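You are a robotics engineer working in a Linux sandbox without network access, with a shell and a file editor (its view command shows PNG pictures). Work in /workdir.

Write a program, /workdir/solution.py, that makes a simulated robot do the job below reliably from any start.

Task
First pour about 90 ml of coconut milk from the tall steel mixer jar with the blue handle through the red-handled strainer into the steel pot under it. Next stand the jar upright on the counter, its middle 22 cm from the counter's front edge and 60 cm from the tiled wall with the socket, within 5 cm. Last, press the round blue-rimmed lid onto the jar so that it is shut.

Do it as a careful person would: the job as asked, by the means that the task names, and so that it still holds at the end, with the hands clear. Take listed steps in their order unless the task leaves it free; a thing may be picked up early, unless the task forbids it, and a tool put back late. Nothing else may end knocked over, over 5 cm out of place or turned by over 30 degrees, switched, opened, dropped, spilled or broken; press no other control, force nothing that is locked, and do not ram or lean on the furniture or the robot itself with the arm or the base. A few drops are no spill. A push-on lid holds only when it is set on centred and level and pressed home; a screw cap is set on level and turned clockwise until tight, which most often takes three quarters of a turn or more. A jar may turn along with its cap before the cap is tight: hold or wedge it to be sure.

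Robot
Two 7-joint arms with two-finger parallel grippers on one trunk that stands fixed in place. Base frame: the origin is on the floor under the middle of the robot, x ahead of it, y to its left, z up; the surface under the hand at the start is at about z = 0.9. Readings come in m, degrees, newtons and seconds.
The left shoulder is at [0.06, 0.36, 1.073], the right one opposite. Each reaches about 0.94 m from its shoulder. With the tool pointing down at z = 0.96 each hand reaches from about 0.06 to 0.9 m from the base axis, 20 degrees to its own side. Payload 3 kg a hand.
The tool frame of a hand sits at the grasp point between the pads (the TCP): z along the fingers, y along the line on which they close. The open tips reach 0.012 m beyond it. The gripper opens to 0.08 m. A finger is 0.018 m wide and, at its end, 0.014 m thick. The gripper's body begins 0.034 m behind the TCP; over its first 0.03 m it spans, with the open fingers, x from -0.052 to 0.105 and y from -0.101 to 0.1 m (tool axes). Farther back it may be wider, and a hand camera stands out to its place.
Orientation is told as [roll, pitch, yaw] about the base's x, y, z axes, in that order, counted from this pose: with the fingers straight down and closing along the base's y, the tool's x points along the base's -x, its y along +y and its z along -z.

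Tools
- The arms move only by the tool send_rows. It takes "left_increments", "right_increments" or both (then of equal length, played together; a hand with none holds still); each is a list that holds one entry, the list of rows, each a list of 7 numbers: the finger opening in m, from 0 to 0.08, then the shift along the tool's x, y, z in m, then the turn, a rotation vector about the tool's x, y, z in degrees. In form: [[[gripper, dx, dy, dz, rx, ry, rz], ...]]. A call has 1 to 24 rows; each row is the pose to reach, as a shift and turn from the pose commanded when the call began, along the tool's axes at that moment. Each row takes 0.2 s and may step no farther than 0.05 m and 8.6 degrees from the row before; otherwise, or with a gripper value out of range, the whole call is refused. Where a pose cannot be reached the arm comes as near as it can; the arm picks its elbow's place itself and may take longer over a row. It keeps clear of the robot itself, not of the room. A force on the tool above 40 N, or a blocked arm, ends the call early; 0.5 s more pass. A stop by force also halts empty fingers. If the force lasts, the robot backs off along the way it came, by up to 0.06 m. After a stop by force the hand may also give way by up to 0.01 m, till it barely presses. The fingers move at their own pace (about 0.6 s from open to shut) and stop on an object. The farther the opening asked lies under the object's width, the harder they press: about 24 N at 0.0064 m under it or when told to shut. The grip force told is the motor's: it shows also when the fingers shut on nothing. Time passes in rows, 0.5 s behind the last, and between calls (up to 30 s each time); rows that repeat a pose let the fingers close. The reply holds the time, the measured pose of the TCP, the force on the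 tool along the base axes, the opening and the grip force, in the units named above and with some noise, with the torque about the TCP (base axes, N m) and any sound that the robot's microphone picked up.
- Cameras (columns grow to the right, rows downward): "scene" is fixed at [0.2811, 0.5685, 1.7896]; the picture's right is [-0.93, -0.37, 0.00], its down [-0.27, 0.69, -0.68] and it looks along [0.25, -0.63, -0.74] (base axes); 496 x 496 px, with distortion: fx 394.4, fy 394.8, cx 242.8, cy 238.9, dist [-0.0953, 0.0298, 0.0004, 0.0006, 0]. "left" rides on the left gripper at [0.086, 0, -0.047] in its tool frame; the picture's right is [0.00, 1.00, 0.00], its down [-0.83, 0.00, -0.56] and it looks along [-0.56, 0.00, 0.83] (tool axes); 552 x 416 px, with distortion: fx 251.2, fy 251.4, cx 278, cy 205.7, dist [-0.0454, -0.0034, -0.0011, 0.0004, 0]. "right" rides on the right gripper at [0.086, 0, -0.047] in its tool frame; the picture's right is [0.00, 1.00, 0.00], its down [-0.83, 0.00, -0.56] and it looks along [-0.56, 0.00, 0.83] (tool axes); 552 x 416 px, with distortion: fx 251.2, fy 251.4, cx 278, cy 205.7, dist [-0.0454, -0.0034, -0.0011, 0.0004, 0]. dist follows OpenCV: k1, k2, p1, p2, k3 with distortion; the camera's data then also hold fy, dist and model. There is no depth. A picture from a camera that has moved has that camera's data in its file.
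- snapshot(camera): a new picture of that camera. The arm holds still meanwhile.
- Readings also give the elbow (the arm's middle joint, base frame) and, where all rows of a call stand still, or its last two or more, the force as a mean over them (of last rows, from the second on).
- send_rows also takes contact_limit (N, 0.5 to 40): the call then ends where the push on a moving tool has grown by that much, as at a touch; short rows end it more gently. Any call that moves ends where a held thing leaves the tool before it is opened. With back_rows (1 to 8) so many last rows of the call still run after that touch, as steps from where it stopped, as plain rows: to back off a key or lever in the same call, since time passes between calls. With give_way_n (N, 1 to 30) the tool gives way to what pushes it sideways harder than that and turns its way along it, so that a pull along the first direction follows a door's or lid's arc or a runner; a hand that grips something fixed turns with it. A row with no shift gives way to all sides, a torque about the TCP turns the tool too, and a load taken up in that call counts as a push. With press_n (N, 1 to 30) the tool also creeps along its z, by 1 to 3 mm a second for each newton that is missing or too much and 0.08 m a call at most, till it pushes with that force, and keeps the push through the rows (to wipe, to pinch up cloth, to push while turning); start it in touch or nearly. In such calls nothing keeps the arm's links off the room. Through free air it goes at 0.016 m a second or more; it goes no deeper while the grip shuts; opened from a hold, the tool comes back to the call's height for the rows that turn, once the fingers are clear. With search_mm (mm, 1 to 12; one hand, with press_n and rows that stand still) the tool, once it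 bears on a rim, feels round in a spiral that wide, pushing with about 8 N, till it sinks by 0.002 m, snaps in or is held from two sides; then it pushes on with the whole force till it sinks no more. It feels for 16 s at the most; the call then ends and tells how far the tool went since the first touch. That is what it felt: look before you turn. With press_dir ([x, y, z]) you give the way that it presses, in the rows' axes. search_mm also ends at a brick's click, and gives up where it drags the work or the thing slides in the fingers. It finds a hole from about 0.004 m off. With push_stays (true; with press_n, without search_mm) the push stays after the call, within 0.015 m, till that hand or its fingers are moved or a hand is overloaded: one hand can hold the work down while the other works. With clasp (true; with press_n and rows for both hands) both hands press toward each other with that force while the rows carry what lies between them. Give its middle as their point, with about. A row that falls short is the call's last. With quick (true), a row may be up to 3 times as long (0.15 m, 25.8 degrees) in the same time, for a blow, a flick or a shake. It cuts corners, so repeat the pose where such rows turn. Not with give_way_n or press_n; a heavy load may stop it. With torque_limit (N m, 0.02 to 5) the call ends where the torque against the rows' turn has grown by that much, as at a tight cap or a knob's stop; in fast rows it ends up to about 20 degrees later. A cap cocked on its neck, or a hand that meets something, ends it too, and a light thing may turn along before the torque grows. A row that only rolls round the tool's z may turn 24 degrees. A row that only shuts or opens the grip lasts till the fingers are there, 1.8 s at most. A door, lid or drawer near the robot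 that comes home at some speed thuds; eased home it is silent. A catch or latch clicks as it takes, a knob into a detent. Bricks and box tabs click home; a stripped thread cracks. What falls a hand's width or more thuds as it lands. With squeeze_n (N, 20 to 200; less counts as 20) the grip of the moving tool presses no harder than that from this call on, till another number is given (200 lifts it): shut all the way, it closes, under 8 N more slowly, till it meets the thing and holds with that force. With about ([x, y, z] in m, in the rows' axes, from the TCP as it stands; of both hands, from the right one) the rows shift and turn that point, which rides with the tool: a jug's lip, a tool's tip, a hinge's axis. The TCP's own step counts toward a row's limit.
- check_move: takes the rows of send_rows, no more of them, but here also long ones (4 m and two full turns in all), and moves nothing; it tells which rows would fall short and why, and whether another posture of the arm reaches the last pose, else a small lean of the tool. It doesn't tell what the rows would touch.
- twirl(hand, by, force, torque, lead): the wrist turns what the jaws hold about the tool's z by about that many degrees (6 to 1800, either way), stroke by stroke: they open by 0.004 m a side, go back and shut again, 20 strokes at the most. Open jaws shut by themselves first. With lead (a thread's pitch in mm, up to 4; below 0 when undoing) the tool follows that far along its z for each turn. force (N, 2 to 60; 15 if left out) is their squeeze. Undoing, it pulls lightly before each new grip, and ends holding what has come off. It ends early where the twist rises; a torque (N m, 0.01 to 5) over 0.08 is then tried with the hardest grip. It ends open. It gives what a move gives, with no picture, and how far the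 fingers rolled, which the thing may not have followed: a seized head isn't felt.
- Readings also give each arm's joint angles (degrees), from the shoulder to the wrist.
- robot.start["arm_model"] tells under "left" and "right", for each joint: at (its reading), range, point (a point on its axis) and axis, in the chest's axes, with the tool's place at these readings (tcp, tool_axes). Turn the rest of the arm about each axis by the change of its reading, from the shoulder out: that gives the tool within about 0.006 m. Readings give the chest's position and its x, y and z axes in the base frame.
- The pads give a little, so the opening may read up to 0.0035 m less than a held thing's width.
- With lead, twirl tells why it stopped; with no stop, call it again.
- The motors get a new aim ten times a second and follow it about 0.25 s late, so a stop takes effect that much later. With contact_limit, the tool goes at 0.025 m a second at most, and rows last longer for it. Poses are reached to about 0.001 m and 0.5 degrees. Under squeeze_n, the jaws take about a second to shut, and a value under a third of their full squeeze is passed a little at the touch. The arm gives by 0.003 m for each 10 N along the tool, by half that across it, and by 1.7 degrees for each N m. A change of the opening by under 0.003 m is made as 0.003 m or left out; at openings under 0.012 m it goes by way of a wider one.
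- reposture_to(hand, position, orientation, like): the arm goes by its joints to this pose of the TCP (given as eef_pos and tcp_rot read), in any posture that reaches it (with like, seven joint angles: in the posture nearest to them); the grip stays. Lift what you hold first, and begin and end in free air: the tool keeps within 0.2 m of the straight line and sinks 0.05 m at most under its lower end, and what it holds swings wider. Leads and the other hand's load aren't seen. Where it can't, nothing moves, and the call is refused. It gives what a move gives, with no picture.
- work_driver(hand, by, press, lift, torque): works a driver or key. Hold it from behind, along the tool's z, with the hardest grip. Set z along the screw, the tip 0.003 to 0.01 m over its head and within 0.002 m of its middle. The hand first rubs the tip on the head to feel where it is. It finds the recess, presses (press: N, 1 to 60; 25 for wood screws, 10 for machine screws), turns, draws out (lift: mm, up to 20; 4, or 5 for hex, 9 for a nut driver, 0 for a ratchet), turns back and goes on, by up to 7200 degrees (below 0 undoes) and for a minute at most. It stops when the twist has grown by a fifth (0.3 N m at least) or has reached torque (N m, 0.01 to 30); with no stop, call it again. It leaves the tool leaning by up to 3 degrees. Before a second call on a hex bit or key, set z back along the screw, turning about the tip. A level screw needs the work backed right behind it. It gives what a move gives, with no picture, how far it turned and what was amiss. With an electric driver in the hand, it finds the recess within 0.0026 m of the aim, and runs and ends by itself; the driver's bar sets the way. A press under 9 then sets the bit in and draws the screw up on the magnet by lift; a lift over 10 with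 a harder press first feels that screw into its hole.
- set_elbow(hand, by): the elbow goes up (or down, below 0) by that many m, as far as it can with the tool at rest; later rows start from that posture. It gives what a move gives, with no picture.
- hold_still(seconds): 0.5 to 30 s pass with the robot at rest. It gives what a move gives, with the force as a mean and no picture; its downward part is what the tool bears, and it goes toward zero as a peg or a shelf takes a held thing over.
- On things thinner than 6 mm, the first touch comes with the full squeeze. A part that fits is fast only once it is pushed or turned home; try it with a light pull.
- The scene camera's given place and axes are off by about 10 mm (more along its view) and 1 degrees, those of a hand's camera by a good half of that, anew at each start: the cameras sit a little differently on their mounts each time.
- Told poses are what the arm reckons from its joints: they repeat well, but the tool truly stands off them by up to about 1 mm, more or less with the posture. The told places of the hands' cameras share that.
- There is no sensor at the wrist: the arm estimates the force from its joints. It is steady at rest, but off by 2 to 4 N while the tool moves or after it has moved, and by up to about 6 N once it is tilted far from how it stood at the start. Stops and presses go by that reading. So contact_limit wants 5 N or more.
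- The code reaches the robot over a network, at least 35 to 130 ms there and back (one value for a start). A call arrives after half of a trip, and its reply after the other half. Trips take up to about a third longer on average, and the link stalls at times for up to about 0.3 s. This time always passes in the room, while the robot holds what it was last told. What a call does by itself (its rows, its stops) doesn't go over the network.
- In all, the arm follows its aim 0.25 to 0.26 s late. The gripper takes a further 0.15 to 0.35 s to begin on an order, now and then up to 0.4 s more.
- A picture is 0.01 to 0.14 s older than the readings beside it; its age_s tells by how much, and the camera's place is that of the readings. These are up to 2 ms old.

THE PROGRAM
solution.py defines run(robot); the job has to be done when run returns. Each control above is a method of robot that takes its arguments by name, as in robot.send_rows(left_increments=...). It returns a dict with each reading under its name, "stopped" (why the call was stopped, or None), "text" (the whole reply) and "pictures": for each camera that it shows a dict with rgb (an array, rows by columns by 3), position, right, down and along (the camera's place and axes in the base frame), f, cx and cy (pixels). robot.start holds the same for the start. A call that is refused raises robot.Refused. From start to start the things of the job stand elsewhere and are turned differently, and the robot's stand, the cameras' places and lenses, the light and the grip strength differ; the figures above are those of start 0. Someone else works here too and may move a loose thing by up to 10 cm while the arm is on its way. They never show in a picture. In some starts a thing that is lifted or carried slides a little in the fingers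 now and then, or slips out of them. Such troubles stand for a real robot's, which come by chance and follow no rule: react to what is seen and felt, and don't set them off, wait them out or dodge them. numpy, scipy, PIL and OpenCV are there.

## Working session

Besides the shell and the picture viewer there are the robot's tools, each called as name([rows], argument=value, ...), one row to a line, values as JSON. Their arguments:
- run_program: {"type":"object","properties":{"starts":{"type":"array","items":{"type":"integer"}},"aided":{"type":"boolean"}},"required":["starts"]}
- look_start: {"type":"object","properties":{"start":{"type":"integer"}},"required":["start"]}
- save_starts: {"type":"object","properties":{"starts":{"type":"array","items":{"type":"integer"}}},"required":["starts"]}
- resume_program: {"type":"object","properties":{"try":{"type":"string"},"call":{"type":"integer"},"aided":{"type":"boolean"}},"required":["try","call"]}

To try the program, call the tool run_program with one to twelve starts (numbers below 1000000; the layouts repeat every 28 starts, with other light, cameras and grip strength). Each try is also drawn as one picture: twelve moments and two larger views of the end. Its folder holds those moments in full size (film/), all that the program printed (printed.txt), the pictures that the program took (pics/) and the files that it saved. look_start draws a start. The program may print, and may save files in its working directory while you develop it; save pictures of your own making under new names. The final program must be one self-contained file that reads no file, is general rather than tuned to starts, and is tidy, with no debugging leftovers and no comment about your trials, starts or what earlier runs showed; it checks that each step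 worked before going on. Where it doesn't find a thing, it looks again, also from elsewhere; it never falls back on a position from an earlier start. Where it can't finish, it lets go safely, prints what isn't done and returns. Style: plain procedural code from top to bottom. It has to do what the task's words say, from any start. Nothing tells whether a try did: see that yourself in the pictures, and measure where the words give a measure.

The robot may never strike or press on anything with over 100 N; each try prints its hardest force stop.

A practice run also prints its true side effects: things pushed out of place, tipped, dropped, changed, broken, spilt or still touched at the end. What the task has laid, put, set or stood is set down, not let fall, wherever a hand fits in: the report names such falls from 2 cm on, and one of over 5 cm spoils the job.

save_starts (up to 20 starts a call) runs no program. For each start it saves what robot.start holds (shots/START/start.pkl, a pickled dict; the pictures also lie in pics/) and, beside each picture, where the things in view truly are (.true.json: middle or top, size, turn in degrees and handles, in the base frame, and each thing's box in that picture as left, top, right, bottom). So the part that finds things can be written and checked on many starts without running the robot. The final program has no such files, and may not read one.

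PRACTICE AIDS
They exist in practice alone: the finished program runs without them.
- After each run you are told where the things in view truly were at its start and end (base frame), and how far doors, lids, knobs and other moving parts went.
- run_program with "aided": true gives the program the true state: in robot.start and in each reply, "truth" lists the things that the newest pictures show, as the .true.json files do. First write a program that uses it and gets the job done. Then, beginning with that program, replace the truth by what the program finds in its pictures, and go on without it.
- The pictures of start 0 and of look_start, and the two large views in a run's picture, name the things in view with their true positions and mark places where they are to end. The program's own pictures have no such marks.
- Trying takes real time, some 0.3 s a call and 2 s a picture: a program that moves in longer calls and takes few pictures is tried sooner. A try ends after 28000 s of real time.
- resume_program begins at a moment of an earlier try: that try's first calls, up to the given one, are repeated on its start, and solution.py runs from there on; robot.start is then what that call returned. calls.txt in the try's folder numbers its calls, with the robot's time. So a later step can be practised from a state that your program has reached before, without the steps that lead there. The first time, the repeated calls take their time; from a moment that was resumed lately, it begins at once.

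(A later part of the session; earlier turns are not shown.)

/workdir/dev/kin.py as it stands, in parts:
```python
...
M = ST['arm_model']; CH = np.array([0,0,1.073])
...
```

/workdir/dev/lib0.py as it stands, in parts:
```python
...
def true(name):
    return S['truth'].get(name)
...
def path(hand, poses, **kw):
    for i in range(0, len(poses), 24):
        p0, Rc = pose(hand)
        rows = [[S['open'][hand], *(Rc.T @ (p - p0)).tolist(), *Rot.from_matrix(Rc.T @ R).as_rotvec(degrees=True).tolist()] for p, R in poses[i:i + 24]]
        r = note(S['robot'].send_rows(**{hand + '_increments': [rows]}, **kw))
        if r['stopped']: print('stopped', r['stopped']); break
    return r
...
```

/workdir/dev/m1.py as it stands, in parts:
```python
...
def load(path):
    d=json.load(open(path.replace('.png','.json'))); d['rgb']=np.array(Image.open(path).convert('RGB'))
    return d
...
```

```bash
cd /workdir && cat dev/job.py
```

```text
def find(robot, spot, name, hint=None):
    """Look for a thing from one lookout after the other, and confirm it with a second look from above it."""
    lookouts = [((0.33, 0.10, 1.42), (0, 15, -5)), ((0.45, 0.20, 1.42), (-15, 0, 0)),
                ((0.35, -0.05, 1.42), (0, 20, 0)), ((0.40, 0.35, 1.42), (0, 20, 0)), ((0.45, 0.05, 1.44), (-90, 20, 0))]
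    candidates = [] if hint is None else [hint]
    asides = itertools.cycle((0.0, 0.1, 0.05))
    while candidates or lookouts:
        if not candidates:
            candidates = spot(look(robot, 'left', *lookouts.pop(0)))[:3]
            continue
        guess = candidates.pop(0)
        back = np.clip(gap(guess, LEFT_SHOULDER) - 0.47, 0.03, 0.4)
        yaw = np.clip(bearing_of(guess - LEFT_SHOULDER), -45, 30)
        eye = at_height(guess - back * heading(yaw) + next(asides) * heading(yaw + 90), 0.45)
        for centre in spot(look(robot, 'left', eye, (yaw, 22 - 80 * back, 0))):
            if gap(centre, guess) < (0.12 if guess is hint else 0.025):
                return centre
    raise Trouble('the %s is nowhere to be seen' % name)


def park_by_wall(robot):
    """Measure the wall with the right camera and leave that arm there, under the wall cupboard."""
    move(robot, 'right', (0.42, tool_pose('right')[0][1], 1.19), (0, 0, 0))
    for y in (-0.27, -0.36, -0.42):
        shot = look(robot, 'right', (0.33, y, 1.24), (0, 12, -22))
        foot, normal, contrast = straight_edge(shot, np.array([0.45, -0.45, COUNTER]), -90, 0.5, 0.15)
        if contrast > 0.45:
            break
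    else:
        raise Trouble('the tiled wall is nowhere to be seen')
    shot = look(robot, 'right', (0.30, foot[1] + 0.22, 1.22), (0, 12, -8))
    closer = straight_edge(shot, foot - 0.06 * normal - (0.07, 0, 0), -90, 0.12, 0.1)
    move(robot, 'right', (0.32, foot[1] + 0.2, 1.13), (0, 0, 0))
    return closer[:2] if closer[2] > 0.45 else (foot, normal)


def find_goal(robot, wall):
    """The place on the counter at the asked distances from the front edge and the wall."""
    for y in (0.45, 0.55, 0.3):
        shot = look(robot, 'left', (0.36, y, 1.38), (0, 18, 5))
        edge, normal, contrast = straight_edge(shot, np.array([0.45, y + 0.13, COUNTER]), 180, 0.4, 0.14)
        if contrast > 0.45:
            normals = np.array([normal[:2], wall[1][:2]])
            return at_height(np.linalg.solve(normals, [normal @ edge - FROM_EDGE, wall[1] @ wall[0] - FROM_WALL]), 0)
    raise Trouble("the counter's front edge is nowhere to be seen")


# ---------------------------------------------------------------- the jar

def inner_radius(height):
    return FLOOR_RADIUS + JAR_TAPER * (height - JAR_FLOOR)


def milk_level(shots, rims):
    """The height of the milk, from how its outline shifts against the rim between the pictures."""
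    heights = np.arange(JAR_FLOOR - 0.002, 0.14, 0.001)
    outwards = heading(np.arange(0.0, 360.0, 4.0))
    contrast = 0
    for shot, rim in zip(shots, rims):
        centres = rim + (heights - RIM_HEIGHT)[:, None, None] * UP
        inside, outside = (sample(shot, 'light', centres + (inner_radius(heights)[:, None, None] + by) * outwards)
                           for by in (-0.0012, 0.0012))
        contrast = contrast + np.clip(np.nan_to_num(outside - inside), -0.1, 0.1).mean(1)
    height = heights[contrast.argmax()]
    guess = np.array([height, inner_radius(height), 0.0, 0.0])

    def centre(shot, rim, values):
        return rim + (values[0] - RIM_HEIGHT) * UP + shot['axes'][:, :2] @ values[2:]

    def misses(values):
        return np.concatenate([ring_misses(shot, rays, centre(shot, rim, values), values[1])
                               for shot, rim, rays in zip(shots, rims, edges)])

    for width in (0.004, 0.0025, 0.002):
        edges = [edge_rays(shot, 'light', centre(shot, rim, guess), guess[1], width, -1)
                 for shot, rim in zip(shots, rims)]
        guess = robust_fit(misses, guess, 0.0003).x
    return guess[0]


def fit_mount(shots, values, widths):
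    """Fit the rim's x and y and the camera's mount to the pictures. Gives these values and each picture's misses."""
    def misses(guess):
        return [ring_misses(dict(shot, mount=guess[2:]), rays, at_height(guess, RIM_HEIGHT), RIM_RADIUS, RIM_BEAD)
                for shot, rays in zip(shots, edges)]

    for width in widths:
        rim = at_height(values, RIM_HEIGHT)
        edges = [edge_rays(dict(shot, mount=values[2:]), 'light', rim, RIM_RADIUS + RIM_BEAD, width) for shot in shots]
        values = robust_fit(lambda guess: np.concatenate([*misses(guess), 0.05 * guess[2:]]), values, width / 6).x
    return values, misses(values)


def measure_jar(shots, rim):
    """The rim's place, the handle's bearing and the milk's level from four pictures. None if they don't agree.

    The coarse fit leaves out each picture in turn, so that a false edge in one of them can't lead it astray."""
    guess = np.r_[rim[:2], state['mount']['left']]
    coarse = [fit_mount(three, guess, (0.024, 0.016, 0.008, 0.004))[0] for three in itertools.combinations(shots, 3)]
    values, misses = max((fit_mount(shots, values, (0.004, 0.003)) for values in coarse),
                         key=lambda fit: np.sum(np.abs(np.concatenate(fit[1])) < 0.0003))
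    rim, shots = at_height(values, RIM_HEIGHT), [dict(shot, mount=values[2:]) for shot in shots]
    bearing, clearness = handle_bearing(shots, 'blue', at_height(rim, HANDLE_HEIGHT), 0.09, 0.115)
    fitting = min(np.sum(np.abs(miss) < 0.001) for miss in misses)
    if fitting < 45 or clearness < 0.25 or np.abs(values[2:5]).max() > 0.02:
        return None
    state['mount']['left'] = values[2:]
    return {'rim': rim, 'bearing': bearing, 'level': milk_level(shots, [fit_rim(shot, rim)[0] for shot in shots])}


def locate_jar(robot, hint=None):
    """Find the jar and look into it from four sides, with the wrist on the side of the shoulder."""
    for _ in range(4):
        hint = find(robot, spot_jar, 'jar', hint)
        home = bearing_of(LEFT_SHOULDER - hint) % 360 - 360
        move(robot, 'left', at_height(hint, 0.4) + 0.1 * heading(home), (home + 70, 24, 0), point=HAND_CAMERA)
        shots = []
        for yaw, side in ((home + 70, -1), (home + 70, 1), (home - 10, 1), (home - 10, -1)):
            eye = at_height(hint, 0.335) + 0.055 * side * heading(yaw + 90) - 0.01 * heading(yaw)
            shots.append(look(robot, 'left', eye, (yaw, 24, 0)))
        jar = measure_jar(shots, hint)
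        if jar:
            return jar
    raise Trouble('the jar could not be measured')


def read_stripe(robot, side):
    """The lean of the grey stripe on the held handle, and the place of its upper end, in the tool's y-z plane."""
    shot = dict(snap(robot, 'left', hide_fingers=False), **state['camera on tool'])
    across, down = np.arange(-0.02, 0.06, 0.00025), np.arange(-0.025, 0.14, 0.0005)
    grid = np.stack(np.meshgrid([HANDLE_HALF_WIDTH], side * across, down, indexing='ij'), -1)[0]
    blue = np.nan_to_num(sample(shot, 'blue', grid))
    stripe = np.minimum(np.roll(blue, 22, 0), np.roll(blue, -22, 0)) - blue
    labels, count = ndimage.label(stripe > 0.2)
    if count == 0:
        return None
    weight = stripe * (labels == np.bincount(labels[labels > 0]).argmax())
    rows = np.flatnonzero(weight.any(0))
    if len(rows) < 100:
        return None
    middle = rows[6:-30]
    line = np.polyfit(down[middle], across @ weight[:, middle] / weight[:, middle].sum(0), 1)
    return np.degrees(np.arctan(line[0])), np.array([np.polyval(line, down[rows[0]]), down[rows[0]]])


def jar_point(hold, radial, height):
    """A point of the held jar in the tool's frame; radial counts towards the handle."""
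    cos, sin = np.cos(np.radians(hold['lean'])), np.sin(np.radians(hold['lean']))
    y, z = hold['stripe'] + np.array([[cos, sin], [-sin, cos]]) @ (radial - STRIPE_RADIUS, STRIPE_TOP - height)
    return np.array([0.0, hold['side'] * y, z])


def check_hold(robot, hold):
    """Bring hold up to date with how the jar sits in the fingers now."""
    if state['reading']['left_opening'] < 0.052 or 'left the tool' in str(state['reading']['stopped']):
        raise Slipped('the jar has left the fingers')
    seen = read_stripe(robot, hold['side'])
    if seen:
        hold['lean'], hold['stripe'] = seen[0] - hold['upright'], seen[1]


def slide(hold):
    """How far the jar has slid out of the fingers."""
    return hold['stripe'][1] + STRIPE_TOP - GRIP_HEIGHT


def carry(robot, hold, point, target, bearing, tilt, step=0.025, turn=4.0, **options):
    """Bring a point of the held jar to target, the handle's side towards bearing and the jar tilted away from it."""
    attitude = np.array([bearing - 90 * hold['side'], 0, hold['side'] * (tilt - hold['lean'])])
    problem = glide(robot, 'left', target, attitude, jar_point(hold, *point), step, turn, **options)
    check_hold(robot, hold)
    return problem


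def take_jar(robot, jar):
    """Grip the jar from above, one finger inside the rim and one behind the handle, and lift it a little.

    Where the wrist can't turn far enough for the handle, the fingers swap sides. None if the jar wasn't got."""
    bearing = (jar['bearing'] + 155) % 360 - 155
    side = 1 if bearing < 150 else -1
    bearing -= 360 * (side < 0)
    attitude = np.array([bearing - 90 * side, 0, 0])
    grip = at_height(jar['rim'], GRIP_HEIGHT) + GRIP_RADIUS * heading(bearing)
    clear_hand(robot)
    glide(robot, 'left', grip + 0.1 * UP, attitude)
    rest(robot)
    rim, fitting = fit_rim(snap(robot, 'left'), jar['rim'])
    if fitting < 45 or gap(rim, jar['rim']) > 0.005:
        return None
    move(robot, 'left', grip + 0.05 * UP, attitude, step=0.02)
    if glide(robot, 'left', grip, attitude, step=0.01, contact_limit=10):
        return None
    rest(robot)
    seen = read_stripe(robot, side)
    if not seen or gap(seen[1], (STRIPE_RADIUS - GRIP_RADIUS, GRIP_HEIGHT - STRIPE_TOP)) > 0.008:
        return None
    lean = -side * tool_pose('left')[1][2]
    hold = {'side': side, 'bearing': bearing, 'upright': seen[0] - lean, 'lean': lean, 'stripe': seen[1]}
    if not 0.052 < set_fingers(robot, ON_JAR) < 0.063:
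        return None
    carry(robot, hold, FOOT, at_height(jar['rim'], 0.03), bearing, 0, step=0.005)
    return hold


def lower_jar(robot, hold, place, bearing):
    carry(robot, hold, FOOT, at_height(place, 0.02), bearing, 0, step=0.015)
    carry(robot, hold, FOOT, at_height(place, -0.008), bearing, 0, step=0.003, contact_limit=9)


def put_jar(robot, hold, place, bearing):
    """Bring the held jar over place and set it down upright."""
    problem = carry(robot, hold, FOOT, at_height(place, 0.12), bearing, 0)
    if problem:
        raise Trouble(problem)
    lower_jar(robot, hold, place, bearing)
```

```bash
cd /workdir && cat dev/job2.py
```

```text
def shift_jar(robot, jar, goal, on_the_way=None):
    """Take the jar and stand it at the goal, after doing on_the_way(hold). Returns the jar as it is seen then.

    A jar that slides as it is lifted is set down again, and one that had to be taken with the fingers swapped
    is only turned on the spot, both ready for the next grip."""
    place = jar['rim']
    try:
        hold = take_jar(robot, jar)
        if hold:
            if slide(hold) < SAFE_SLIDE:
                carry(robot, hold, FOOT, at_height(place, 0.12), hold['bearing'], 0)
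            if slide(hold) >= SAFE_SLIDE:
                lower_jar(robot, hold, place, hold['bearing'])
            elif hold['side'] < 0:
                put_jar(robot, hold, place, HANDLE_TURNED)
            else:
                if on_the_way:
                    on_the_way(hold)
                place = goal
                put_jar(robot, hold, goal, HANDLE_AT_GOAL)
    except Slipped:
        pass
    clear_hand(robot)
    return locate_jar(robot, at_height(place, RIM_HEIGHT))


def stand_jar(robot, jar, goal):
    for _ in range(8):
        if gap(jar['rim'], goal) < 0.015:
            return jar
        jar = shift_jar(robot, jar, goal)
    raise Trouble('the jar would not stand at its place')


# ---------------------------------------------------------------- pouring

def volume_at_level(level):
    low, high = FLOOR_RADIUS, inner_radius(level)
    return 1e6 * np.pi * (level - JAR_FLOOR) * (low * low + low * high + high * high) / 3


def tilt_that_keeps(volume):
    """The tilt at which the milk's surface is level with the lip when that much is left in the jar."""
    tilts = np.arange(86.0, 40.0, -0.1)
    angles = np.radians(tilts)[:, None]
    heights, step = np.linspace(JAR_FLOOR, JAR_HEIGHT, 400, retstep=True)
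    radii = inner_radius(heights)
    depths = np.clip(radii - radii[-1] + (JAR_HEIGHT - heights) / np.tan(angles), 0, 2 * radii)
    arcs = np.arccos(1 - depths / radii)
    kept = 1e6 * step * (radii ** 2 * (arcs - np.sin(arcs) * np.cos(arcs))).sum(1)
    return np.interp(volume, kept, tilts) + MILK_HEAD


def jar_tilt(hold):
    return np.degrees(np.arccos(-tool_axes(tool_pose('left')[1] + (0, 0, hold['lean']))[2, 2]))


def tilt_to(robot, hold, goal):
    """Creep up to that tilt about the lip and stay till the milk has run out, whatever the jar does in the fingers."""
    settled = 0
    for _ in range(30):
        rest(robot, 4.0 if settled else 0.5)
        check_hold(robot, hold)
        missing = goal - jar_tilt(hold)
        if missing > 0.25:
            by = min(missing * 0.7, 3.0)
            count = int(np.ceil(by / 0.3))
            rows = [[ON_JAR, 0, 0, 0, -by * (k + 1) / count, 0, 0] for k in range(count)]
            if send(robot, 'left', rows, about=jar_point(hold, *LIP).tolist())['stopped']:
                return False
            settled = 0
        elif settled == 3:
            return True
        else:
            settled += 1
    return False


def strainer_moved(robot, pot):
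    """Whether the scene camera now shows the strainer's red handle where it has not shown it before."""
    state['scenes'].append(make_shot(robot.snapshot(camera='scene')['pictures']['scene']))
    grid = pot + np.mgrid[-0.3:0.3:0.004, -0.3:0.3:0.004, 0:1].T[0]
    *before, now = (sample(shot, 'red', grid) > 0.4 for shot in state['scenes'])
    return np.sum(now & ~ndimage.binary_dilation(np.any(before, 0), iterations=3)) > 70


def pour(robot, hold, pot, full):
    """Carry the jar to the pot, pour, and bring it back out. False if the pour wasn't completed."""
    onset = tilt_that_keeps(full)
    steep = min(onset - 7, 70)
    sag = JAR_HEIGHT * np.cos(np.radians(steep + 4))

    def stations(centre):
        bearing = bearing_of(centre - LEFT_SHOULDER)
        way = [(0.36, 0.325, 30), (0.2, 0.17 + sag, steep - 2),
               (0.018, 0.14 + sag, steep), (0.018, 0.11 + sag, onset - 4)]
        return [(at_height(centre - back * heading(bearing), height), bearing, tilt) for back, height, tilt in way]

    if carry(robot, hold, LIP, *stations(pot)[0]) or slide(hold) > SAFE_SLIDE:
        return False
    strainer_moved(robot, pot)
    rest(robot)
    rings = [ring for ring in ring_candidates(snap(robot, 'left'), 'light', POT_HEIGHT, [(POT_RADIUS, 1)], 0.35)
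             if gap(ring, pot) < 0.13]
    if not rings:
        return False
    passed, poured = [], False
    for station in stations(rings[0]):
        if carry(robot, hold, LIP, *station) or slide(hold) > MOST_SLIDE:
            break
        passed.append(station)
    else:
        poured = not strainer_moved(robot, pot) and tilt_to(robot, hold, tilt_that_keeps(full - POUR_ML))
        carry(robot, hold, LIP, *passed.pop(), turn=2)
        rest(robot, 2.0)
    for station in reversed(passed):
        carry(robot, hold, LIP, *station)
    return poured


def strain_milk(robot, jar, goal):
    """Pour the asked amount and set the jar down.

    The level before gives the tilt. The level after is a rough check, as the outline of shallow milk is blurred;
    in doubt the same tilt is held once more, which can't pour too much."""
    full = volume_at_level(jar['level'])
    pours = []
    for _ in range(10):
        pot = find(robot, spot_pot, 'pot with the strainer')
        jar = shift_jar(robot, jar, goal, lambda hold: pours.append(pour(robot, hold, pot, full)))
        gone = full - volume_at_level(jar['level'])
        if sum(pours) > (0 if gone > 0.3 * POUR_ML else 1):
            return jar
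    raise Trouble('the jar could not be tilted over the strainer')


# ---------------------------------------------------------------- the lid

def fit_lid(shot, centre):
    """The centre and the lean (a rotation) of the lid's ring, from close by. None if it isn't there."""
    def levelled(values):
        back = Rotation.from_rotvec([*values[3:], 0]).inv().as_matrix()
        return dict(shot, place=back @ (shot['place'] - values[:3]), axes=back @ shot['axes'])

    values = np.r_[centre, 0, 0]
    for width in (0.02, 0.012, 0.006, 0.003):
        rays = edge_rays(levelled(values), 'blue', np.zeros(3), LID_RADIUS, width)
        if len(rays) < 30:
            return None
        fit = robust_fit(lambda guess: ring_misses(levelled(guess), rays, np.zeros(3), LID_RADIUS), values, width / 8)
        values = fit.x
    if np.sum(np.abs(fit.fun) < 0.001) < 60:
        return None
    return values[:3], Rotation.from_rotvec([*values[3:], 0])


def take_lid(robot, lid):
    """Grip the lid by its knob and lift it a little. False if it wasn't got."""
    for above in (max(CLEAR_HEIGHT + COUNTER - lid[2], 0.1), 0.075):
        move(robot, 'left', lid + above * UP, LID_ATTITUDE, step=0.03)
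        rest(robot)
        seen = fit_lid(snap(robot, 'left'), lid)
        if seen is None or gap(seen[0], lid) > 0.02:
            return False
        lid = np.r_[seen[0][:2], lid[2]]
    knob = seen[0] + (KNOB_HEIGHT - LID_RING_HEIGHT) * UP
    if glide(robot, 'left', knob, LID_ATTITUDE, step=0.005, contact_limit=8):
        return False
    if not 0.028 < set_fingers(robot, SHUT) < 0.04:
        return False
    glide(robot, 'left', knob + 0.03 * UP, LID_ATTITUDE, step=0.006)
    return True


def held_lid(robot):
    """The centre of the lid's ring in the tool's frame, and the attitude that brings the lid level.

    The fingers centre the knob better than a picture can, so the lid counts as centred unless it has clearly slid."""
    if rest(robot)['left_opening'] < 0.015:
        raise Slipped('the lid has left the fingers')
    position, attitude = tool_pose('left')
    axes = tool_axes(attitude)
    expected = position + axes @ (0, 0, KNOB_HEIGHT - LID_RING_HEIGHT)
    seen, lean = fit_lid(snap(robot, 'left'), expected) or (expected, Rotation.identity())
    centre = axes.T @ (seen - position)
    level = (lean.inv() * Rotation.from_euler('ZYX', attitude, degrees=True)).as_euler('ZYX', degrees=True)
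    if np.hypot(*centre[:2]) < 0.003 and np.hypot(*level[1:]) < 2.8:
        return centre * UP, LID_ATTITUDE
    return centre, level


def bring_lid(robot, place, base, **options):
    """Bring the held lid level to place, its underside at that height. Tells at what height that ended up."""
    centre, attitude = held_lid(robot)
    glide(robot, 'left', at_height(place, base + LID_RING_HEIGHT), attitude, centre, **options)
    position, attitude = tool_pose('left')
    return (position + tool_axes(attitude) @ centre)[2] - LID_RING_HEIGHT - COUNTER


def snapped():
    return 'snap' in str(state['reading'].get('heard'))


def lifted_load(robot, place):
    """The weight that hangs on the hand once the lid has been drawn up just clear of the jar's mouth."""
    for base in (0.013, 0.018):
        bring_lid(robot, place, LID_SEAT + base, step=0.005)
    return -rest(robot)['left_contact_force'][2]


def touch_down(robot, place):
    """Lower the held lid till it bears. True if that is at the height of its seat."""
    base = bring_lid(robot, place, LID_SEAT - 0.008, step=0.002, contact_limit=6)
    return bool(state['reading']['stopped']) and abs(base - LID_SEAT) < 0.006


def seat_lid(robot, rim):
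    """Set the held lid into the jar's mouth and push it home, if need be again from slightly aside.

    It is home when it is heard to snap, or when the jar comes up with it at a light pull."""
    bring_lid(robot, rim, LID_SEAT + 0.05, step=0.03)
    loose = state.setdefault('loose lid', lifted_load(robot, rim))
    for place in (rim, *(rim + 0.002 * heading(np.array([90.0, 0.0, 270.0, 180.0])))):
        bring_lid(robot, place, LID_SEAT + 0.018)
        if touch_down(robot, place):
            down = (tool_axes(tool_pose('left')[1]).T @ -UP).tolist()
            for force in (12, 22, 30):
                if not snapped():
                    send(robot, 'left', [[SHUT, 0, 0, 0, 0, 0, 0]] * 10, press_n=force, press_dir=down)
        if snapped():
            return True
        if lifted_load(robot, place) > loose + JAR_WEIGHT / 2:
            touch_down(robot, place)
            return True
    return False


def put_lid_on(robot, lid, rim, free):
    """Take the lid and press it onto the jar. A lid that stays loose is laid down at the free place."""
    try:
        if take_lid(robot, lid):
            bring_lid(robot, lid, LID_SEAT + 0.05, step=0.03)
            if seat_lid(robot, rim):
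                return True
            bring_lid(robot, rim, LID_SEAT + 0.05, step=0.01)
            bring_lid(robot, free, LID_SEAT + 0.05, step=0.03)
            bring_lid(robot, free, -0.005, step=0.005, contact_limit=8)
    except Slipped:
        pass
    return False


def shut_jar(robot, jar, goal):
    lid = free = find(robot, spot_lid, 'lid')
    for _ in range(6):
        shut = put_lid_on(robot, lid, jar['rim'], free)
        clear_hand(robot)
        lid = find(robot, spot_lid, 'lid', jar['rim'] if shut else lid)
        on_jar = lid[2] > COUNTER + LID_SEAT
        if shut and on_jar and gap(lid, goal) < 0.03:
            return
        if shut:
            raise Trouble('the shut jar is not seen at its place')
        if not on_jar:
            free, jar = lid, stand_jar(robot, locate_jar(robot, jar['rim']), goal)
    raise Trouble('the lid would not snap on')


# ---------------------------------------------------------------- the job

def let_go(robot):
    """Lower whatever is held till it stands on something, then open the fingers and take the hand away."""
    position, attitude = tool_pose('left')
    if state['reading']['left_opening'] > state['opening']['left'] + 0.005:
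        glide(robot, 'left', position, attitude * (1, 0, 0), turn=3)
        glide(robot, 'left', at_height(position, 0.03), attitude * (1, 0, 0), step=0.005, contact_limit=9)
    clear_hand(robot)


def run(robot):
    state.update(reading=robot.start, opening={'left': OPEN, 'right': OPEN},
                 mount={'left': np.zeros(6), 'right': np.zeros(6)},
                 scenes=[make_shot(robot.start['pictures']['scene'])])
    position, attitude = tool_pose('left')
    shot, back = make_shot(robot.start['pictures']['left']), tool_axes(attitude).T
    state['camera on tool'] = {'place': back @ (shot['place'] - position), 'axes': back @ shot['axes']}
    to_do = ['pouring the milk', 'standing the jar at its place', 'shutting the jar']
    try:
        wall = park_by_wall(robot)
        jar = locate_jar(robot)
        goal = find_goal(robot, wall) - 0.01 * heading(HANDLE_AT_GOAL)
        jar = strain_milk(robot, jar, goal)
        to_do.pop(0)
        jar = stand_jar(robot, jar, goal)
        to_do.pop(0)
        shut_jar(robot, jar, goal)
        glide(robot, 'left', np.array([0.45, 0.3, 1.35]), np.zeros(3))
    except (Trouble, robot.Refused) as trouble:
        print('Not done: %s (%s).' % (', '.join(to_do), trouble))
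        let_go(robot)
```

```bash
cd /workdir && cat dev/debug.py; echo ------; cat dev/brief.py; echo ------; cat dev/kin.py; ls runs | tail -40
```

```text
# ================================================================ development overlay
import pickle as _pickle
_LOG = open('log.txt', 'w')
def _note(*a):
    print(*a, file=_LOG, flush=True)
def _r(x, n=4):
    if isinstance(x, dict): return {k: _r(v, n) for k, v in x.items()}
    if isinstance(x, (list, tuple)): return [_r(v, n) for v in x]
    if isinstance(x, Rotation): return _r(x.as_rotvec(degrees=True), 1)
    if isinstance(x, (np.ndarray, float, np.floating)): return np.round(x, n).tolist()
    return x
def _wrap(name, show=None):
    inner = globals()[name]
    def outer(*a, **k):
        try:
            out = inner(*a, **k)
        except Exception as e:
            _note('%.0f' % state['reading'].get('t', 0), name, 'RAISED', repr(e)); raise
        if show is not False:
            extra = show(out, *a, **k) if show else _r(out)
            if extra is not ...: _note('%.0f' % state['reading'].get('t', 0), name, extra)
        return out
    globals()[name] = outer
_wrap('send', lambda out, robot, hand, rows, **k: (out['stopped'], out.get('heard'), out[hand + '_eef_pos'], out['left_opening'], list(k)) if out['stopped'] or out.get('heard') or 'press_n' in k else ...)
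_wrap('rest', lambda out, *a: out.get('heard') or ...)
_wrap('glide', lambda out, robot, hand, target, attitude, *a, **k: (out, _r(target), _r(attitude, 1), _r(tool_pose(hand), 3), state['reading'][hand + '_joint angles']) if out == 'the pose is out of reach' else ...)
_wrap('find', lambda out, robot, spot, name, hint=None: (name, _r(out)))
_wrap('measure_jar', lambda out, *a: (_r(out, 5), _r(1000 * state['mount']['left'], 1)))
_wrap('read_stripe', lambda out, *a: out and (round(float(out[0]), 2), _r(1000 * out[1], 1), state['reading']['left_opening'], _r(tool_pose('left')[1], 1)))
_wrap('tilt_to', lambda out, robot, hold, goal: (out, 'goal %.2f got %.2f' % (goal, jar_tilt(hold)), _r(hold, 3), state['reading']['left_joint angles'], 'elbow', state['reading']['left_elbow']))
_wrap('fit_rim', lambda out, shot, centre: (_r(1000 * (out[0] - centre), 1), int(out[1])) if shot['place'][2] > 1.1 and shot['axes'][2, 2] > -0.9 else ...)
for _name in ('park_by_wall', 'find_goal', 'take_jar', 'pour', 'lower_jar', 'strainer_moved', 'fit_lid', 'take_lid', 'held_lid', 'bring_lid', 'seat_lid', 'lifted_load'):
    _wrap(_name)
------
import re, sys, glob, numpy as np
for f in ('core.py','job.py','job2.py'): exec(open('/workdir/dev/'+f).read())
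for run in sorted(glob.glob('/workdir/runs/%s_start*'%sys.argv[1]), key=lambda r:int(r.split('start')[1])):
    txt=open(run+'/log.txt').read()
    L=[float(x)*1000 for x in re.findall(r"'level': ([\d.]+)",txt)]
    t=re.findall(r"tilt_to \((\w+), 'goal ([\d.]+) got ([\d.]+)",txt)
    q=[(eval(x)[0],eval(x)[4],eval(x)[5]) for x in re.findall(r"tilt_to .*\}, (\[[^\]]*\])",txt)]
    zs=[];
    for l in txt.splitlines():
        m=re.match(r'(\d+) read_stripe \(([-\d.]+), \[[-\d.]+, ([-\d.]+)\], ([\d.]+), \[.*, ([-\d.]+)\]',l)
        if m:
            z=float(m[3])
            if float(m[4])>0.07: zs.append('|'); last=None
            elif last is None or abs(z-last)>1.6: zs.append('%.0f@%.0f'%(z,float(m[5]))); last=z
    ev=[l[:90] for l in txt.splitlines() if re.search(r"RAISED|left the|strainer_moved True|reach|take_jar None|measure_jar \(None|read_stripe None|take_lid False|seat_lid False|pour False|thud",l)]
    xs=np.arange(.045,.07,.0001); exp=1000*np.interp(volume_at_level(L[0]/1000)-90,volume_at_level(xs),xs)
    print(run.split('/')[-1],'L',np.round(L,1).tolist(),'exp %.1f'%exp,[(a[0],b,c) for a,b,c in t],'q',q,'z',*zs,'presses',txt.count('press_n'),'finds',txt.count(' find '),'end',txt.splitlines()[-1].split()[0],*ev,open(run+'/printed.txt').read().strip())
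------
import numpy as np, pickle
from scipy.spatial.transform import Rotation as Rot
from scipy.optimize import least_squares
ST = pickle.load(open('/workdir/shots/0/start.pkl','rb'))
M = ST['arm_model']; CH = np.array([0,0,1.073])
def rot(a, t):
    K = np.array([[0,-a[2],a[1]],[a[2],0,-a[0]],[-a[1],a[0],0]])
    return np.eye(3)+np.sin(t)*K+(1-np.cos(t))*K@K
def fk(hand,q):
    m=M[hand]; R=np.eye(3); t=np.zeros(3); pts=[]; axs=[]
    for a,p,at,qi in zip(m['axis'],m['point'],m['at'],q):
        a=np.array(a)/np.linalg.norm(a); p=np.array(p)
        pts.append(R@p+t+CH); axs.append(R@a)
        Q=rot(a,np.radians(qi-at)); t=R@(p-Q@p)+t; R=R@Q
    return R@np.array(m['tcp'])+t+CH, R@np.array(m['tool_axes']).T, np.array(pts), np.array(axs)
def ik(hand,p,R,q0,it=60,margin=3,pull=None):
    lo,hi=np.array(M[hand]['range']).T; lo=lo+margin; hi=hi-margin
    q=np.array(q0,float)
    for i in range(it):
        pp,RR,pts,axs=fk(hand,q)
        e=np.r_[p-pp,0.3*Rot.from_matrix(R@RR.T).as_rotvec()]
        if np.linalg.norm(e)<2e-4: break
        J=np.r_[np.cross(axs,pp-pts).T,0.3*axs.T]
        free=np.ones(7)
        for _ in range(2):
            Jf=J*free
            dq=np.degrees(Jf.T@np.linalg.solve(Jf@Jf.T+2e-4*np.eye(6),e))
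            free=free*~(((q<=lo)&(dq<0))|((q>=hi)&(dq>0)))
        dq*=min(1,15/np.abs(dq).max())
        q=np.clip(q+dq,lo,hi)
    return q,np.linalg.norm(e)
if __name__=='__main__':
    print(fk('right',[21.3, 17.9, 16.6, 67.0, 18.1, 122.2, 44.7])[:2])
    print(fk('right',[3.9, -11.2, -2.9, 101.8, 1.3, 120.2, 0.5]))
023_start102
023_start107
023_start108
023_start11
023_start111
023_start112
023_start113
023_start115
023_start118
023_start119
023_start120
023_start124
024_start10020
024_start1018
024_start11003
024_start12009
024_start2023
024_start3024
024_start4027
024_start5001
024_start6006
024_start7008
024_start8012
024_start9014
025_start9014
026_start9014
027_start8012
028_start8012
029_start8012
030_start8012
031_start8012
032_start8012
033_start8012
034_start112
035_start112
036_start112
037_start112
038_start112
039_start112
040_start112
```

```bash
cd /workdir && grep -l "out of reach" runs/0[23]*/log.txt runs/0[23]*/printed.txt runs/040*/*.txt 2>/dev/null; for f in $(grep -l "out of reach" runs/03*/log.txt runs/03*/printed.txt 2>/dev/null); do echo == $f; grep -h "out of reach" $f | cut -c1-260 | head -5; done; python - <<'E'
import sys; sys.path.insert(0,'/workdir/dev')
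from kin import *
print(M['left']['range']); print(M['left']['axis']); print(M['left']['point']); print(M['left']['at'])
E
head -c 1500 runs/024_start9014/calls.txt; ls runs/024_start9014
```

```text
runs/029_start8012/printed.txt
[[-164.0, 164.0], [-99.0, 99.0], [-164.0, 164.0], [6.0, 174.0], [-164.0, 164.0], [-33.0, 179.0], [-209.0, 119.0]]
[[0.0, 0.0, -1.0], [0.0935, 0.9956, 0.0], [0.0965, -0.0091, -0.9953], [0.2355, 0.9718, 0.014], [-0.9709, 0.2346, 0.0477], [0.2349, 0.972, -0.0002], [-0.0002, 0.0003, 1.0]]
[[0.06, 0.36, 0.0], [0.06, 0.36, 0.0], [0.0295, 0.3629, 0.3145], [0.1093, 0.3434, 0.3224], [0.4857, 0.2513, 0.3865], [0.4857, 0.2513, 0.3865], [0.5712, 0.2306, 0.2795]]
[5.36, -5.56, 8.3, 98.24, 0.82, 87.25, 13.61]
1 1.4 s send_rows
2 2.8 s send_rows
3 3.8 s hold_still
4 3.9 s snapshot
5 5.9 s send_rows
6 7.0 s hold_still
7 7.0 s snapshot
8 8.2 s send_rows
9 9.8 s send_rows
10 10.8 s hold_still
11 10.9 s snapshot
12 13.0 s send_rows
13 14.0 s hold_still
14 14.1 s snapshot
15 18.3 s send_rows
16 19.6 s send_rows
17 20.7 s hold_still
18 20.8 s snapshot
19 22.0 s send_rows
20 23.0 s hold_still
21 23.1 s snapshot
22 26.1 s send_rows
23 27.1 s hold_still
24 27.2 s snapshot
25 28.4 s send_rows
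26 29.4 s hold_still
27 29.5 s snapshot
28 34.3 s send_rows
29 38.3 s send_rows
30 39.3 s hold_still
31 39.4 s snapshot
32 42.7 s send_rows
33 43.8 s hold_still
34 43.8 s snapshot
35 46.9 s send_rows
36 47.9 s hold_still
37 48.0 s snapshot
38 49.6 s send_rows
39 50.4 s send_rows
40 53.4 s send_rows
41 54.4 s hold_still
42 54.5 s snapshot
43 55.7 s send_rows
44 58.2 s send_rows
45 59.3 s hold_still
46 59.3 s snapshot
47 61.3 s send_rows
48 63.3 s send_rows
49 63.4 s snapshot
50 65.0 s send_rows
51 65.0 s snapshot
52 69.2 s send_rows
53 69.3 s snapshot
54 69.3 s snapshot
55 70.4 s hold_still
56 70.5 s snapshot
57 71.4 s send_rows
58 71.4 s snapshot
59 74.9 s send_rows
60 74.9 s snapshot
61 78.1 s send_rows
62 78.1 s snapshot
63 79.1 s send_rows
64 79.2 s snapshot
65 79.3 s snapshot
66 80.3 s hold_still
67 80.4 s snapshot
68 83.0 s send_rows
69 84.0 s hold_still
70 84.1 s snapshot
71 86.8 s send_rows
72 87.9 s hold_still
73 87.9 s snapshot
74 89.7 s send_rows
75 90.7 s hold_still
76 90.8 s snapshot
77 92.5calls.txt
film
film.png
pics
printed.txt
solution.py
```

```bash
cd /workdir && python dev/brief.py 023 2>&1 | cut -c1-330; python dev/brief.py 022 2>&1 | cut -c1-330
```

```text
023_start11 L [58.0, 49.1] exp 49.6 [('T', '81.64', '81.48')] q [(30.1, -34.4, -20.3)] z | -0@0 presses 2 finds 5 end 212 
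023_start102 L [58.8, 48.4] exp 50.4 [('T', '81.13', '81.57')] q [(29.1, -30.1, -21.9)] z | -2@0 4@28 14@-3 presses 2 finds 5 end 210 
023_start107 L [59.1] exp 50.8 [] q [] z | -1@0 presses 0 finds 3 end 90 64 send ('stopped in row 4 (left hand): the held thing left the tool; the commanded pose i 90 find RAISED Trouble('the jar is nowhere to be seen') Not done: pouring the milk, standing the jar at its place, shutting the jar (the jar is nowhere to be seen).
023_start108 L [58.1, 50.6] exp 49.7 [('T', '81.58', '81.65')] q [(30.9, -24.8, -23.0)] z | -2@0 presses 2 finds 5 end 210 
023_start111 L [57.2, 43.6] exp 48.7 [('T', '82.25', '82.47')] q [(33.7, -31.2, -23.1)] z | -0@0 presses 2 finds 5 end 218 
023_start112 L [59.1, 59.6, 59.2, 59.3, 59.5, 51.7] exp 50.7 [('T', '80.91', '81.08')] q [(37.2, -32.4, -26.2)] z | -2@0 5@24 | 1@0 | 12@1 | -1@0 10@-4 | -1@0 4@66 10@68 presses 2 finds 13 end 458 73 pour False 138 send ('stopped in row 4 (left hand): the held thing left the tool; the commanded pose  
023_start113 L [57.8, 57.6, 47.1] exp 49.4 [('T', '81.75', '81.55')] q [(45.8, -46.1, -28.2)] z | 0@0 | -2@0 4@26 6@76 10@-1 presses 2 finds 7 end 279 
023_start115 L [59.4, 59.1, 59.3, 59.4, 50.0] exp 51.0 [('T', '80.74', '80.75')] q [(-0.7, -77.4, -3.3)] z | 24@-0 | 0@-0 | -2@0 | -1@-0 4@29 8@-4 presses 2 finds 11 end 400 189 pour False 
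023_start118 L [59.0, 51.0] exp 50.7 [('T', '80.96', '80.87')] q [(23.6, -22.1, -20.5)] z | -1@0 1@77 presses 2 finds 5 end 222 
023_start119 L [58.0, 56.8, 47.0] exp 49.6 [('T', '81.65', '81.86')] q [(20.8, -8.5, -23.5)] z | -1@-0 | -2@0 presses 2 finds 7 end 280 
023_start120 L [59.8, 50.6] exp 51.4 [('T', '80.48', '80.61')] q [(16.9, -17.0, -18.3)] z | -2@1 presses 2 finds 5 end 212 
023_start124 L [57.8, 57.6, 57.7, 46.9] exp 49.4 [('T', '81.78', '81.90')] q [(34.3, -38.6, -22.9)] z | -2@0 | 18@0 | -2@0 presses 5 finds 9 end 353 
022_start2 L [58.6, 51.2] exp 50.3 [('T', '81.21', '81.44')] q [(30.1, -28.1, -22.4)] z | -0@0 2@-2 presses 2 finds 5 end 218 
022_start5 L [60.3, 60.2, 53.4] exp 52.0 [('T', '80.17', '80.16')] q [(-39.4, -128.2, 23.7)] z | -2@-0 | -2@1 2@66 5@66 presses 2 finds 7 end 267 
022_start11 L [57.5, 47.2] exp 49.1 [('T', '81.97', '81.76')] q [(30.8, -33.3, -21.6)] z | -1@0 presses 0 finds 4 end 197 197 find RAISED Trouble('the lid is nowhere to be seen') Not done: shutting the jar (the lid is nowhere to be seen).
022_start13 L [58.0, 48.9] exp 49.6 [('T', '81.65', '81.43')] q [(36.2, -31.4, -24.7)] z | -1@0 1@-0 presses 2 finds 5 end 213 
022_start15 L [58.4, 58.5, 49.0] exp 50.0 [('T', '81.37', '81.17')] q [(36.2, -45.0, -23.2)] z | -2@-0 | -2@1 presses 2 finds 7 end 286 
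022_start17 L [59.8, 52.2] exp 51.5 [('T', '80.47', '80.69')] q [(30.8, -28.4, -22.5)] z | -2@1 2@66 4@-1 presses 2 finds 5 end 223 
022_start21 L [59.7, 52.5] exp 51.4 [('T', '80.52', '80.50')] q [(22.8, -19.6, -22.1)] z | -1@0 presses 2 finds 5 end 200 
022_start25 L [58.6, 49.0] exp 50.2 [('T', '81.27', '81.57')] q [(25.3, -12.7, -23.6)] z | -2@0 presses 2 finds 5 end 214 
```

```bash
cd /workdir && cat runs/029_start8012/printed.txt | cut -c1-250 | tail -30; tail -5 runs/029_start8012/calls.txt; head -30 runs/029_start8012/calls.txt; cat dev/x2.py
```

```text
grip 0.056 t 146 F 22 z -0.5 lean 7.0 | z -0.5 lean 7.1 | z -0.5
grip 0.056 t 194 F 21 z -1.5 lean 4.9 | z -1.5 lean 5.5 | z -1.5
grip 0.056 t 240 F 20 z -1.5 lean 4.8 | z -1.5 lean 5.4 | z -1.5
grip 0.056 t 287 F 21 z -1.5 lean 5.0 | z -1.5 lean 5.5 | z -1.5
Traceback (most recent call last):
  File "solution.py", line 832, in run
    hold = take_jar(robot, jar)
  File "solution.py", line 488, in take_jar
    move(robot, 'left', grip + 0.05 * UP, attitude, step=0.02)
    ~~~~^^^^^^^^^^^^^^^^^^^^^^^^^^^^^^^^^^^^^^^^^^^^^^^^^^^^^^
  File "solution.py", line 128, in move
    raise Trouble(problem)
<run_path>.Trouble: the pose is out of reach
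256 337.4 s send_rows
257 340.1 s send_rows
258 341.1 s hold_still
259 341.2 s snapshot
260 342.0 s send_rows
1 1.4 s send_rows
2 2.8 s send_rows
3 3.8 s hold_still
4 3.9 s snapshot
5 5.7 s send_rows
6 6.8 s hold_still
7 6.8 s snapshot
8 8.0 s send_rows
9 10.0 s send_rows
10 11.0 s hold_still
11 11.1 s snapshot
12 13.3 s send_rows
13 14.4 s hold_still
14 14.5 s snapshot
15 18.4 s send_rows
16 19.5 s send_rows
17 20.6 s hold_still
18 20.6 s snapshot
19 21.8 s send_rows
20 22.9 s hold_still
21 22.9 s snapshot
22 26.1 s send_rows
23 27.1 s hold_still
24 27.2 s snapshot
25 28.4 s send_rows
26 29.4 s hold_still
27 29.4 s snapshot
28 33.8 s send_rows
29 37.7 s send_rows
30 38.8 s hold_still


def run(robot):
    state.update(reading=robot.start, opening={'left': SHUT, 'right': OPEN}, mount={'left': np.zeros(6), 'right': np.zeros(6)})
    rest(robot)
    position, attitude = tool_pose('left')
    def cycle(n):
        out = []
        for k in range(n):
            side = 0.002 * heading(90.0 * k)
            glide(robot, 'left', position - 0.026 * UP + side, attitude, step=0.002, contact_limit=6)
            glide(robot, 'left', position - 0.008 * UP + side, attitude, step=0.004)
            out.append(rest(robot)['left_contact_force'][2])
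        print(out, state['reading']['left_mean force'], state['reading']['left_wrist_torque'])
    cycle(6)
    snap(robot, 'left')
    glide(robot, 'left', position - 0.026 * UP, attitude, step=0.002, contact_limit=6)
    snap(robot, 'left')
    for force in (12, 22, 30):
        r = send(robot, 'left', [[SHUT, 0, 0, 0, 0, 0, 0]] * 10, press_n=force, press_dir=[0, 0, 1]); print(force, r.get('heard'), r['left_eef_pos'][2])
    snap(robot, 'left')
    glide(robot, 'left', position - 0.008 * UP, attitude, step=0.004); print(rest(robot)['left_contact_force'][2], tool_pose('left')[0][2])
    snap(robot, 'left')
    cycle(6)
    glide(robot, 'left', position - 0.026 * UP, attitude, step=0.002, contact_limit=6)
    clear_hand(robot)
```

```bash
cd /workdir && ls shots | tr '\n' ' '; python - <<'E'
import json,glob
d=json.load(open(glob.glob('/workdir/shots/0/pics/*scene*.true.json')[0]))
print(json.dumps(d)[:1800])
E
```

```text
0 1 10 11 12 13 14 15 16 17 18 19 2 20 21 22 23 24 25 26 27 3 4 5 6 7 8 9 {"time_s": 0.0, "things": [{"name": "mixer jar", "centre": [0.411, -0.024, 1.008], "size": [0.194, 0.14, 0.215], "yaw": -84.0, "tilt": 0, "foot_top_z": [0.9, 1.115], "handles": [[0.419, -0.11, 1.039]], "box": [246, 217, 298, 317]}, {"name": "steel pot", "centre": [0.813, 0.161, 0.95], "size": [0.2, 0.2, 0.1], "yaw": -90.0, "tilt": 0, "foot_top_z": [0.9, 1.0], "box": [59, 248, 140, 323]}, {"name": "black granite counter", "top": [0.7, 0.1, 0.9], "size": [1.52, 0.9], "yaw": -90.0}, {"name": "square bowl", "centre": [0.641, 0.317, 0.932], "size": [0.135, 0.124, 0.057], "yaw": -79.0, "tilt": 0, "foot_top_z": [0.903, 0.96], "box": [92, 332, 163, 397]}, {"name": "strainer", "centre": [0.747, 0.106, 0.976], "size": [0.345, 0.18, 0.067], "yaw": -139.0, "tilt": 0, "foot_top_z": [0.942,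 1.009], "box": [65, 249, 188, 316]}, {"name": "chilli paste bowl", "centre": [0.535, 0.297, 0.918], "size": [0.066, 0.063, 0.031], "yaw": -90.0, "tilt": 0, "foot_top_z": [0.903, 0.934], "box": [160, 363, 192, 393]}, {"name": "steel tumbler", "centre": [0.644, -0.287, 0.953], "size": [0.074, 0.074, 0.105], "yaw": -90.0, "tilt": 0, "foot_top_z": [0.9, 1.005], "box": [223, 187, 245, 214]}, {"name": "square plate", "centre": [0.596, 0.356, 0.908], "size": [0.227, 0.239, 0.017], "yaw": -85.0, "tilt": 0, "foot_top_z": [0.9, 0.917], "box": [70, 347, 206, 462]}, {"name": "coconut pulp", "centre": [0.811, 0.16, 0.967], "corners": [[0.866, 0.18, 0.968], [0.793, 0.216, 0.968], [0.754, 0.161, 0.967], [0.802, 0.1, 0.975]], "top_z": 0.987, "box": [77, 265, 118, 301]}, {"name": "mixer jar lid", "centre": [0.36, 0.2, 0.925], "size": [0.156, 0.156, 0.05], "yaw": -90.0, "tilt": 0, "foot_top_z": [0.9, 0.95], "box": [230, 341, 298, 408]}, {"name": "mixer speed dial", "centre": [0.824, -0.156, 0.989], "handles": [[0.8
```

```bash
cd /workdir && python - <<'E'
import json,glob,numpy as np
for s in range(28):
    things={}
    for f in glob.glob('/workdir/shots/%d/pics/*.true.json'%s):
        for t in json.load(open(f))['things']: things[t['name']]=t
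    j=things['mixer jar']; b=j['yaw']
    h=np.array(j['handles'][0][:2])-np.array(j['centre'][:2]); h/=np.linalg.norm(h)
    ax=np.array(j['centre'][:2])-0.025*h
    br=(np.degrees(np.arctan2(h[1],h[0]))+155)%360-155
    near=[]
    for n,t in things.items():
        if n in('mixer jar','black granite counter') or 'centre' not in t or 'size' not in t: continue
        c=np.array(t['centre'][:2]); y=np.radians(t.get('yaw',0)); R=np.array([[np.cos(y),-np.sin(y)],[np.sin(y),np.cos(y)]])
        l=R.T@(ax-c); d=np.linalg.norm(np.maximum(np.abs(l)-np.array(t['size'][:2])/2,0))
        if d<0.16: near.append((n,round(d,3),round(t['foot_top_z'][1]-0.9,3)))
    print(s,np.round(ax,2),'bearing %.0f'%br,'SWAP' if br>=150 else '',near)
print([ (n,t.get('size'),t.get('foot_top_z')) for n,t in things.items()])
E
```

```text
0 [0.41 0.  ] bearing -85  [('mixer jar lid', np.float64(0.121), 0.05)]
1 [ 0.44 -0.02] bearing 163 SWAP [('strainer', np.float64(0.142), 0.109), ('mixer jar lid', np.float64(0.147), 0.05)]
2 [0.44 0.02] bearing -109  [('mixer jar lid', np.float64(0.104), 0.05), ('strainer', np.float64(0.128), 0.109)]
3 [ 0.5  -0.01] bearing 165 SWAP [('mixer jar lid', np.float64(0.134), 0.05)]
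4 [ 0.45 -0.01] bearing 202 SWAP [('mixer jar lid', np.float64(0.13), 0.05), ('strainer', np.float64(0.131), 0.109)]
5 [0.42 0.02] bearing 189 SWAP [('strainer', np.float64(0.146), 0.109), ('mixer jar lid', np.float64(0.101), 0.05)]
6 [0.41 0.03] bearing -90  [('mixer jar lid', np.float64(0.138), 0.05)]
7 [0.41 0.02] bearing 200 SWAP [('strainer', np.float64(0.152), 0.109), ('mixer jar lid', np.float64(0.103), 0.05)]
8 [0.39 0.07] bearing -17  []
9 [0.43 0.01] bearing 190 SWAP [('mixer jar lid', np.float64(0.116), 0.05)]
10 [0.44 0.04] bearing -92  [('mixer jar lid', np.float64(0.134), 0.05)]
11 [ 0.39 -0.  ] bearing -52  [('mixer jar lid', np.float64(0.122), 0.05)]
12 [0.44 0.01] bearing 195 SWAP [('strainer', np.float64(0.127), 0.109)]
13 [0.42 0.  ] bearing -109  [('strainer', np.float64(0.151), 0.109), ('mixer jar lid', np.float64(0.12), 0.05)]
14 [ 0.38 -0.  ] bearing -73  [('mixer jar lid', np.float64(0.126), 0.05)]
15 [ 0.45 -0.02] bearing 172 SWAP [('mixer jar lid', np.float64(0.147), 0.05), ('strainer', np.float64(0.135), 0.109)]
16 [0.41 0.03] bearing -72  [('mixer jar lid', np.float64(0.137), 0.05)]
17 [ 0.44 -0.  ] bearing -115  [('mixer jar lid', np.float64(0.122), 0.05)]
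18 [0.46 0.07] bearing -96  [('strainer', np.float64(0.108), 0.109), ('mixer jar lid', np.float64(0.104), 0.05)]
19 [ 0.4 -0.1] bearing 0  [('mixer jar lid', np.float64(0.122), 0.05)]
20 [0.43 0.02] bearing 30  [('mixer jar lid', np.float64(0.149), 0.05)]
21 [0.38 0.06] bearing 13  [('mixer jar lid', np.float64(0.107), 0.05)]
22 [0.45 0.03] bearing 32  [('mixer jar lid', np.float64(0.139), 0.05)]
23 [0.38 0.03] bearing -75  [('mixer jar lid', np.float64(0.141), 0.05)]
24 [0.41 0.01] bearing -97  [('strainer', np.float64(0.155), 0.109)]
25 [0.42 0.  ] bearing -87  [('mixer jar lid', np.float64(0.117), 0.05)]
26 [ 0.39 -0.02] bearing -6  [('mixer jar lid', np.float64(0.144), 0.05)]
27 [ 0.39 -0.03] bearing -62  [('mixer jar lid', np.float64(0.149), 0.05)]
[('mixer jar', [0.194, 0.14, 0.215], [0.9, 1.115]), ('steel pot', [0.2, 0.2, 0.1], [0.9, 1.0]), ('black granite counter', [1.52, 0.9], None), ('steel tumbler', [0.074, 0.074, 0.105], [0.9, 1.005]), ('chilli paste bowl', [0.066, 0.063, 0.031], [0.903, 0.934]), ('mixer speed dial', None, None), ('square bowl', [0.135, 0.124, 0.057], [0.903, 0.96]), ('peeled garlic clove', None, None), ('garlic bowl', [0.08, 0.076, 0.023], [0.9, 0.923]), ('mixer jar lid', [0.156, 0.156, 0.05], [0.9, 0.95]), ('strainer', [0.345, 0.18, 0.067], [0.942, 1.009]), ('square plate', [0.227, 0.239, 0.017], [0.9, 0.917])]
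```

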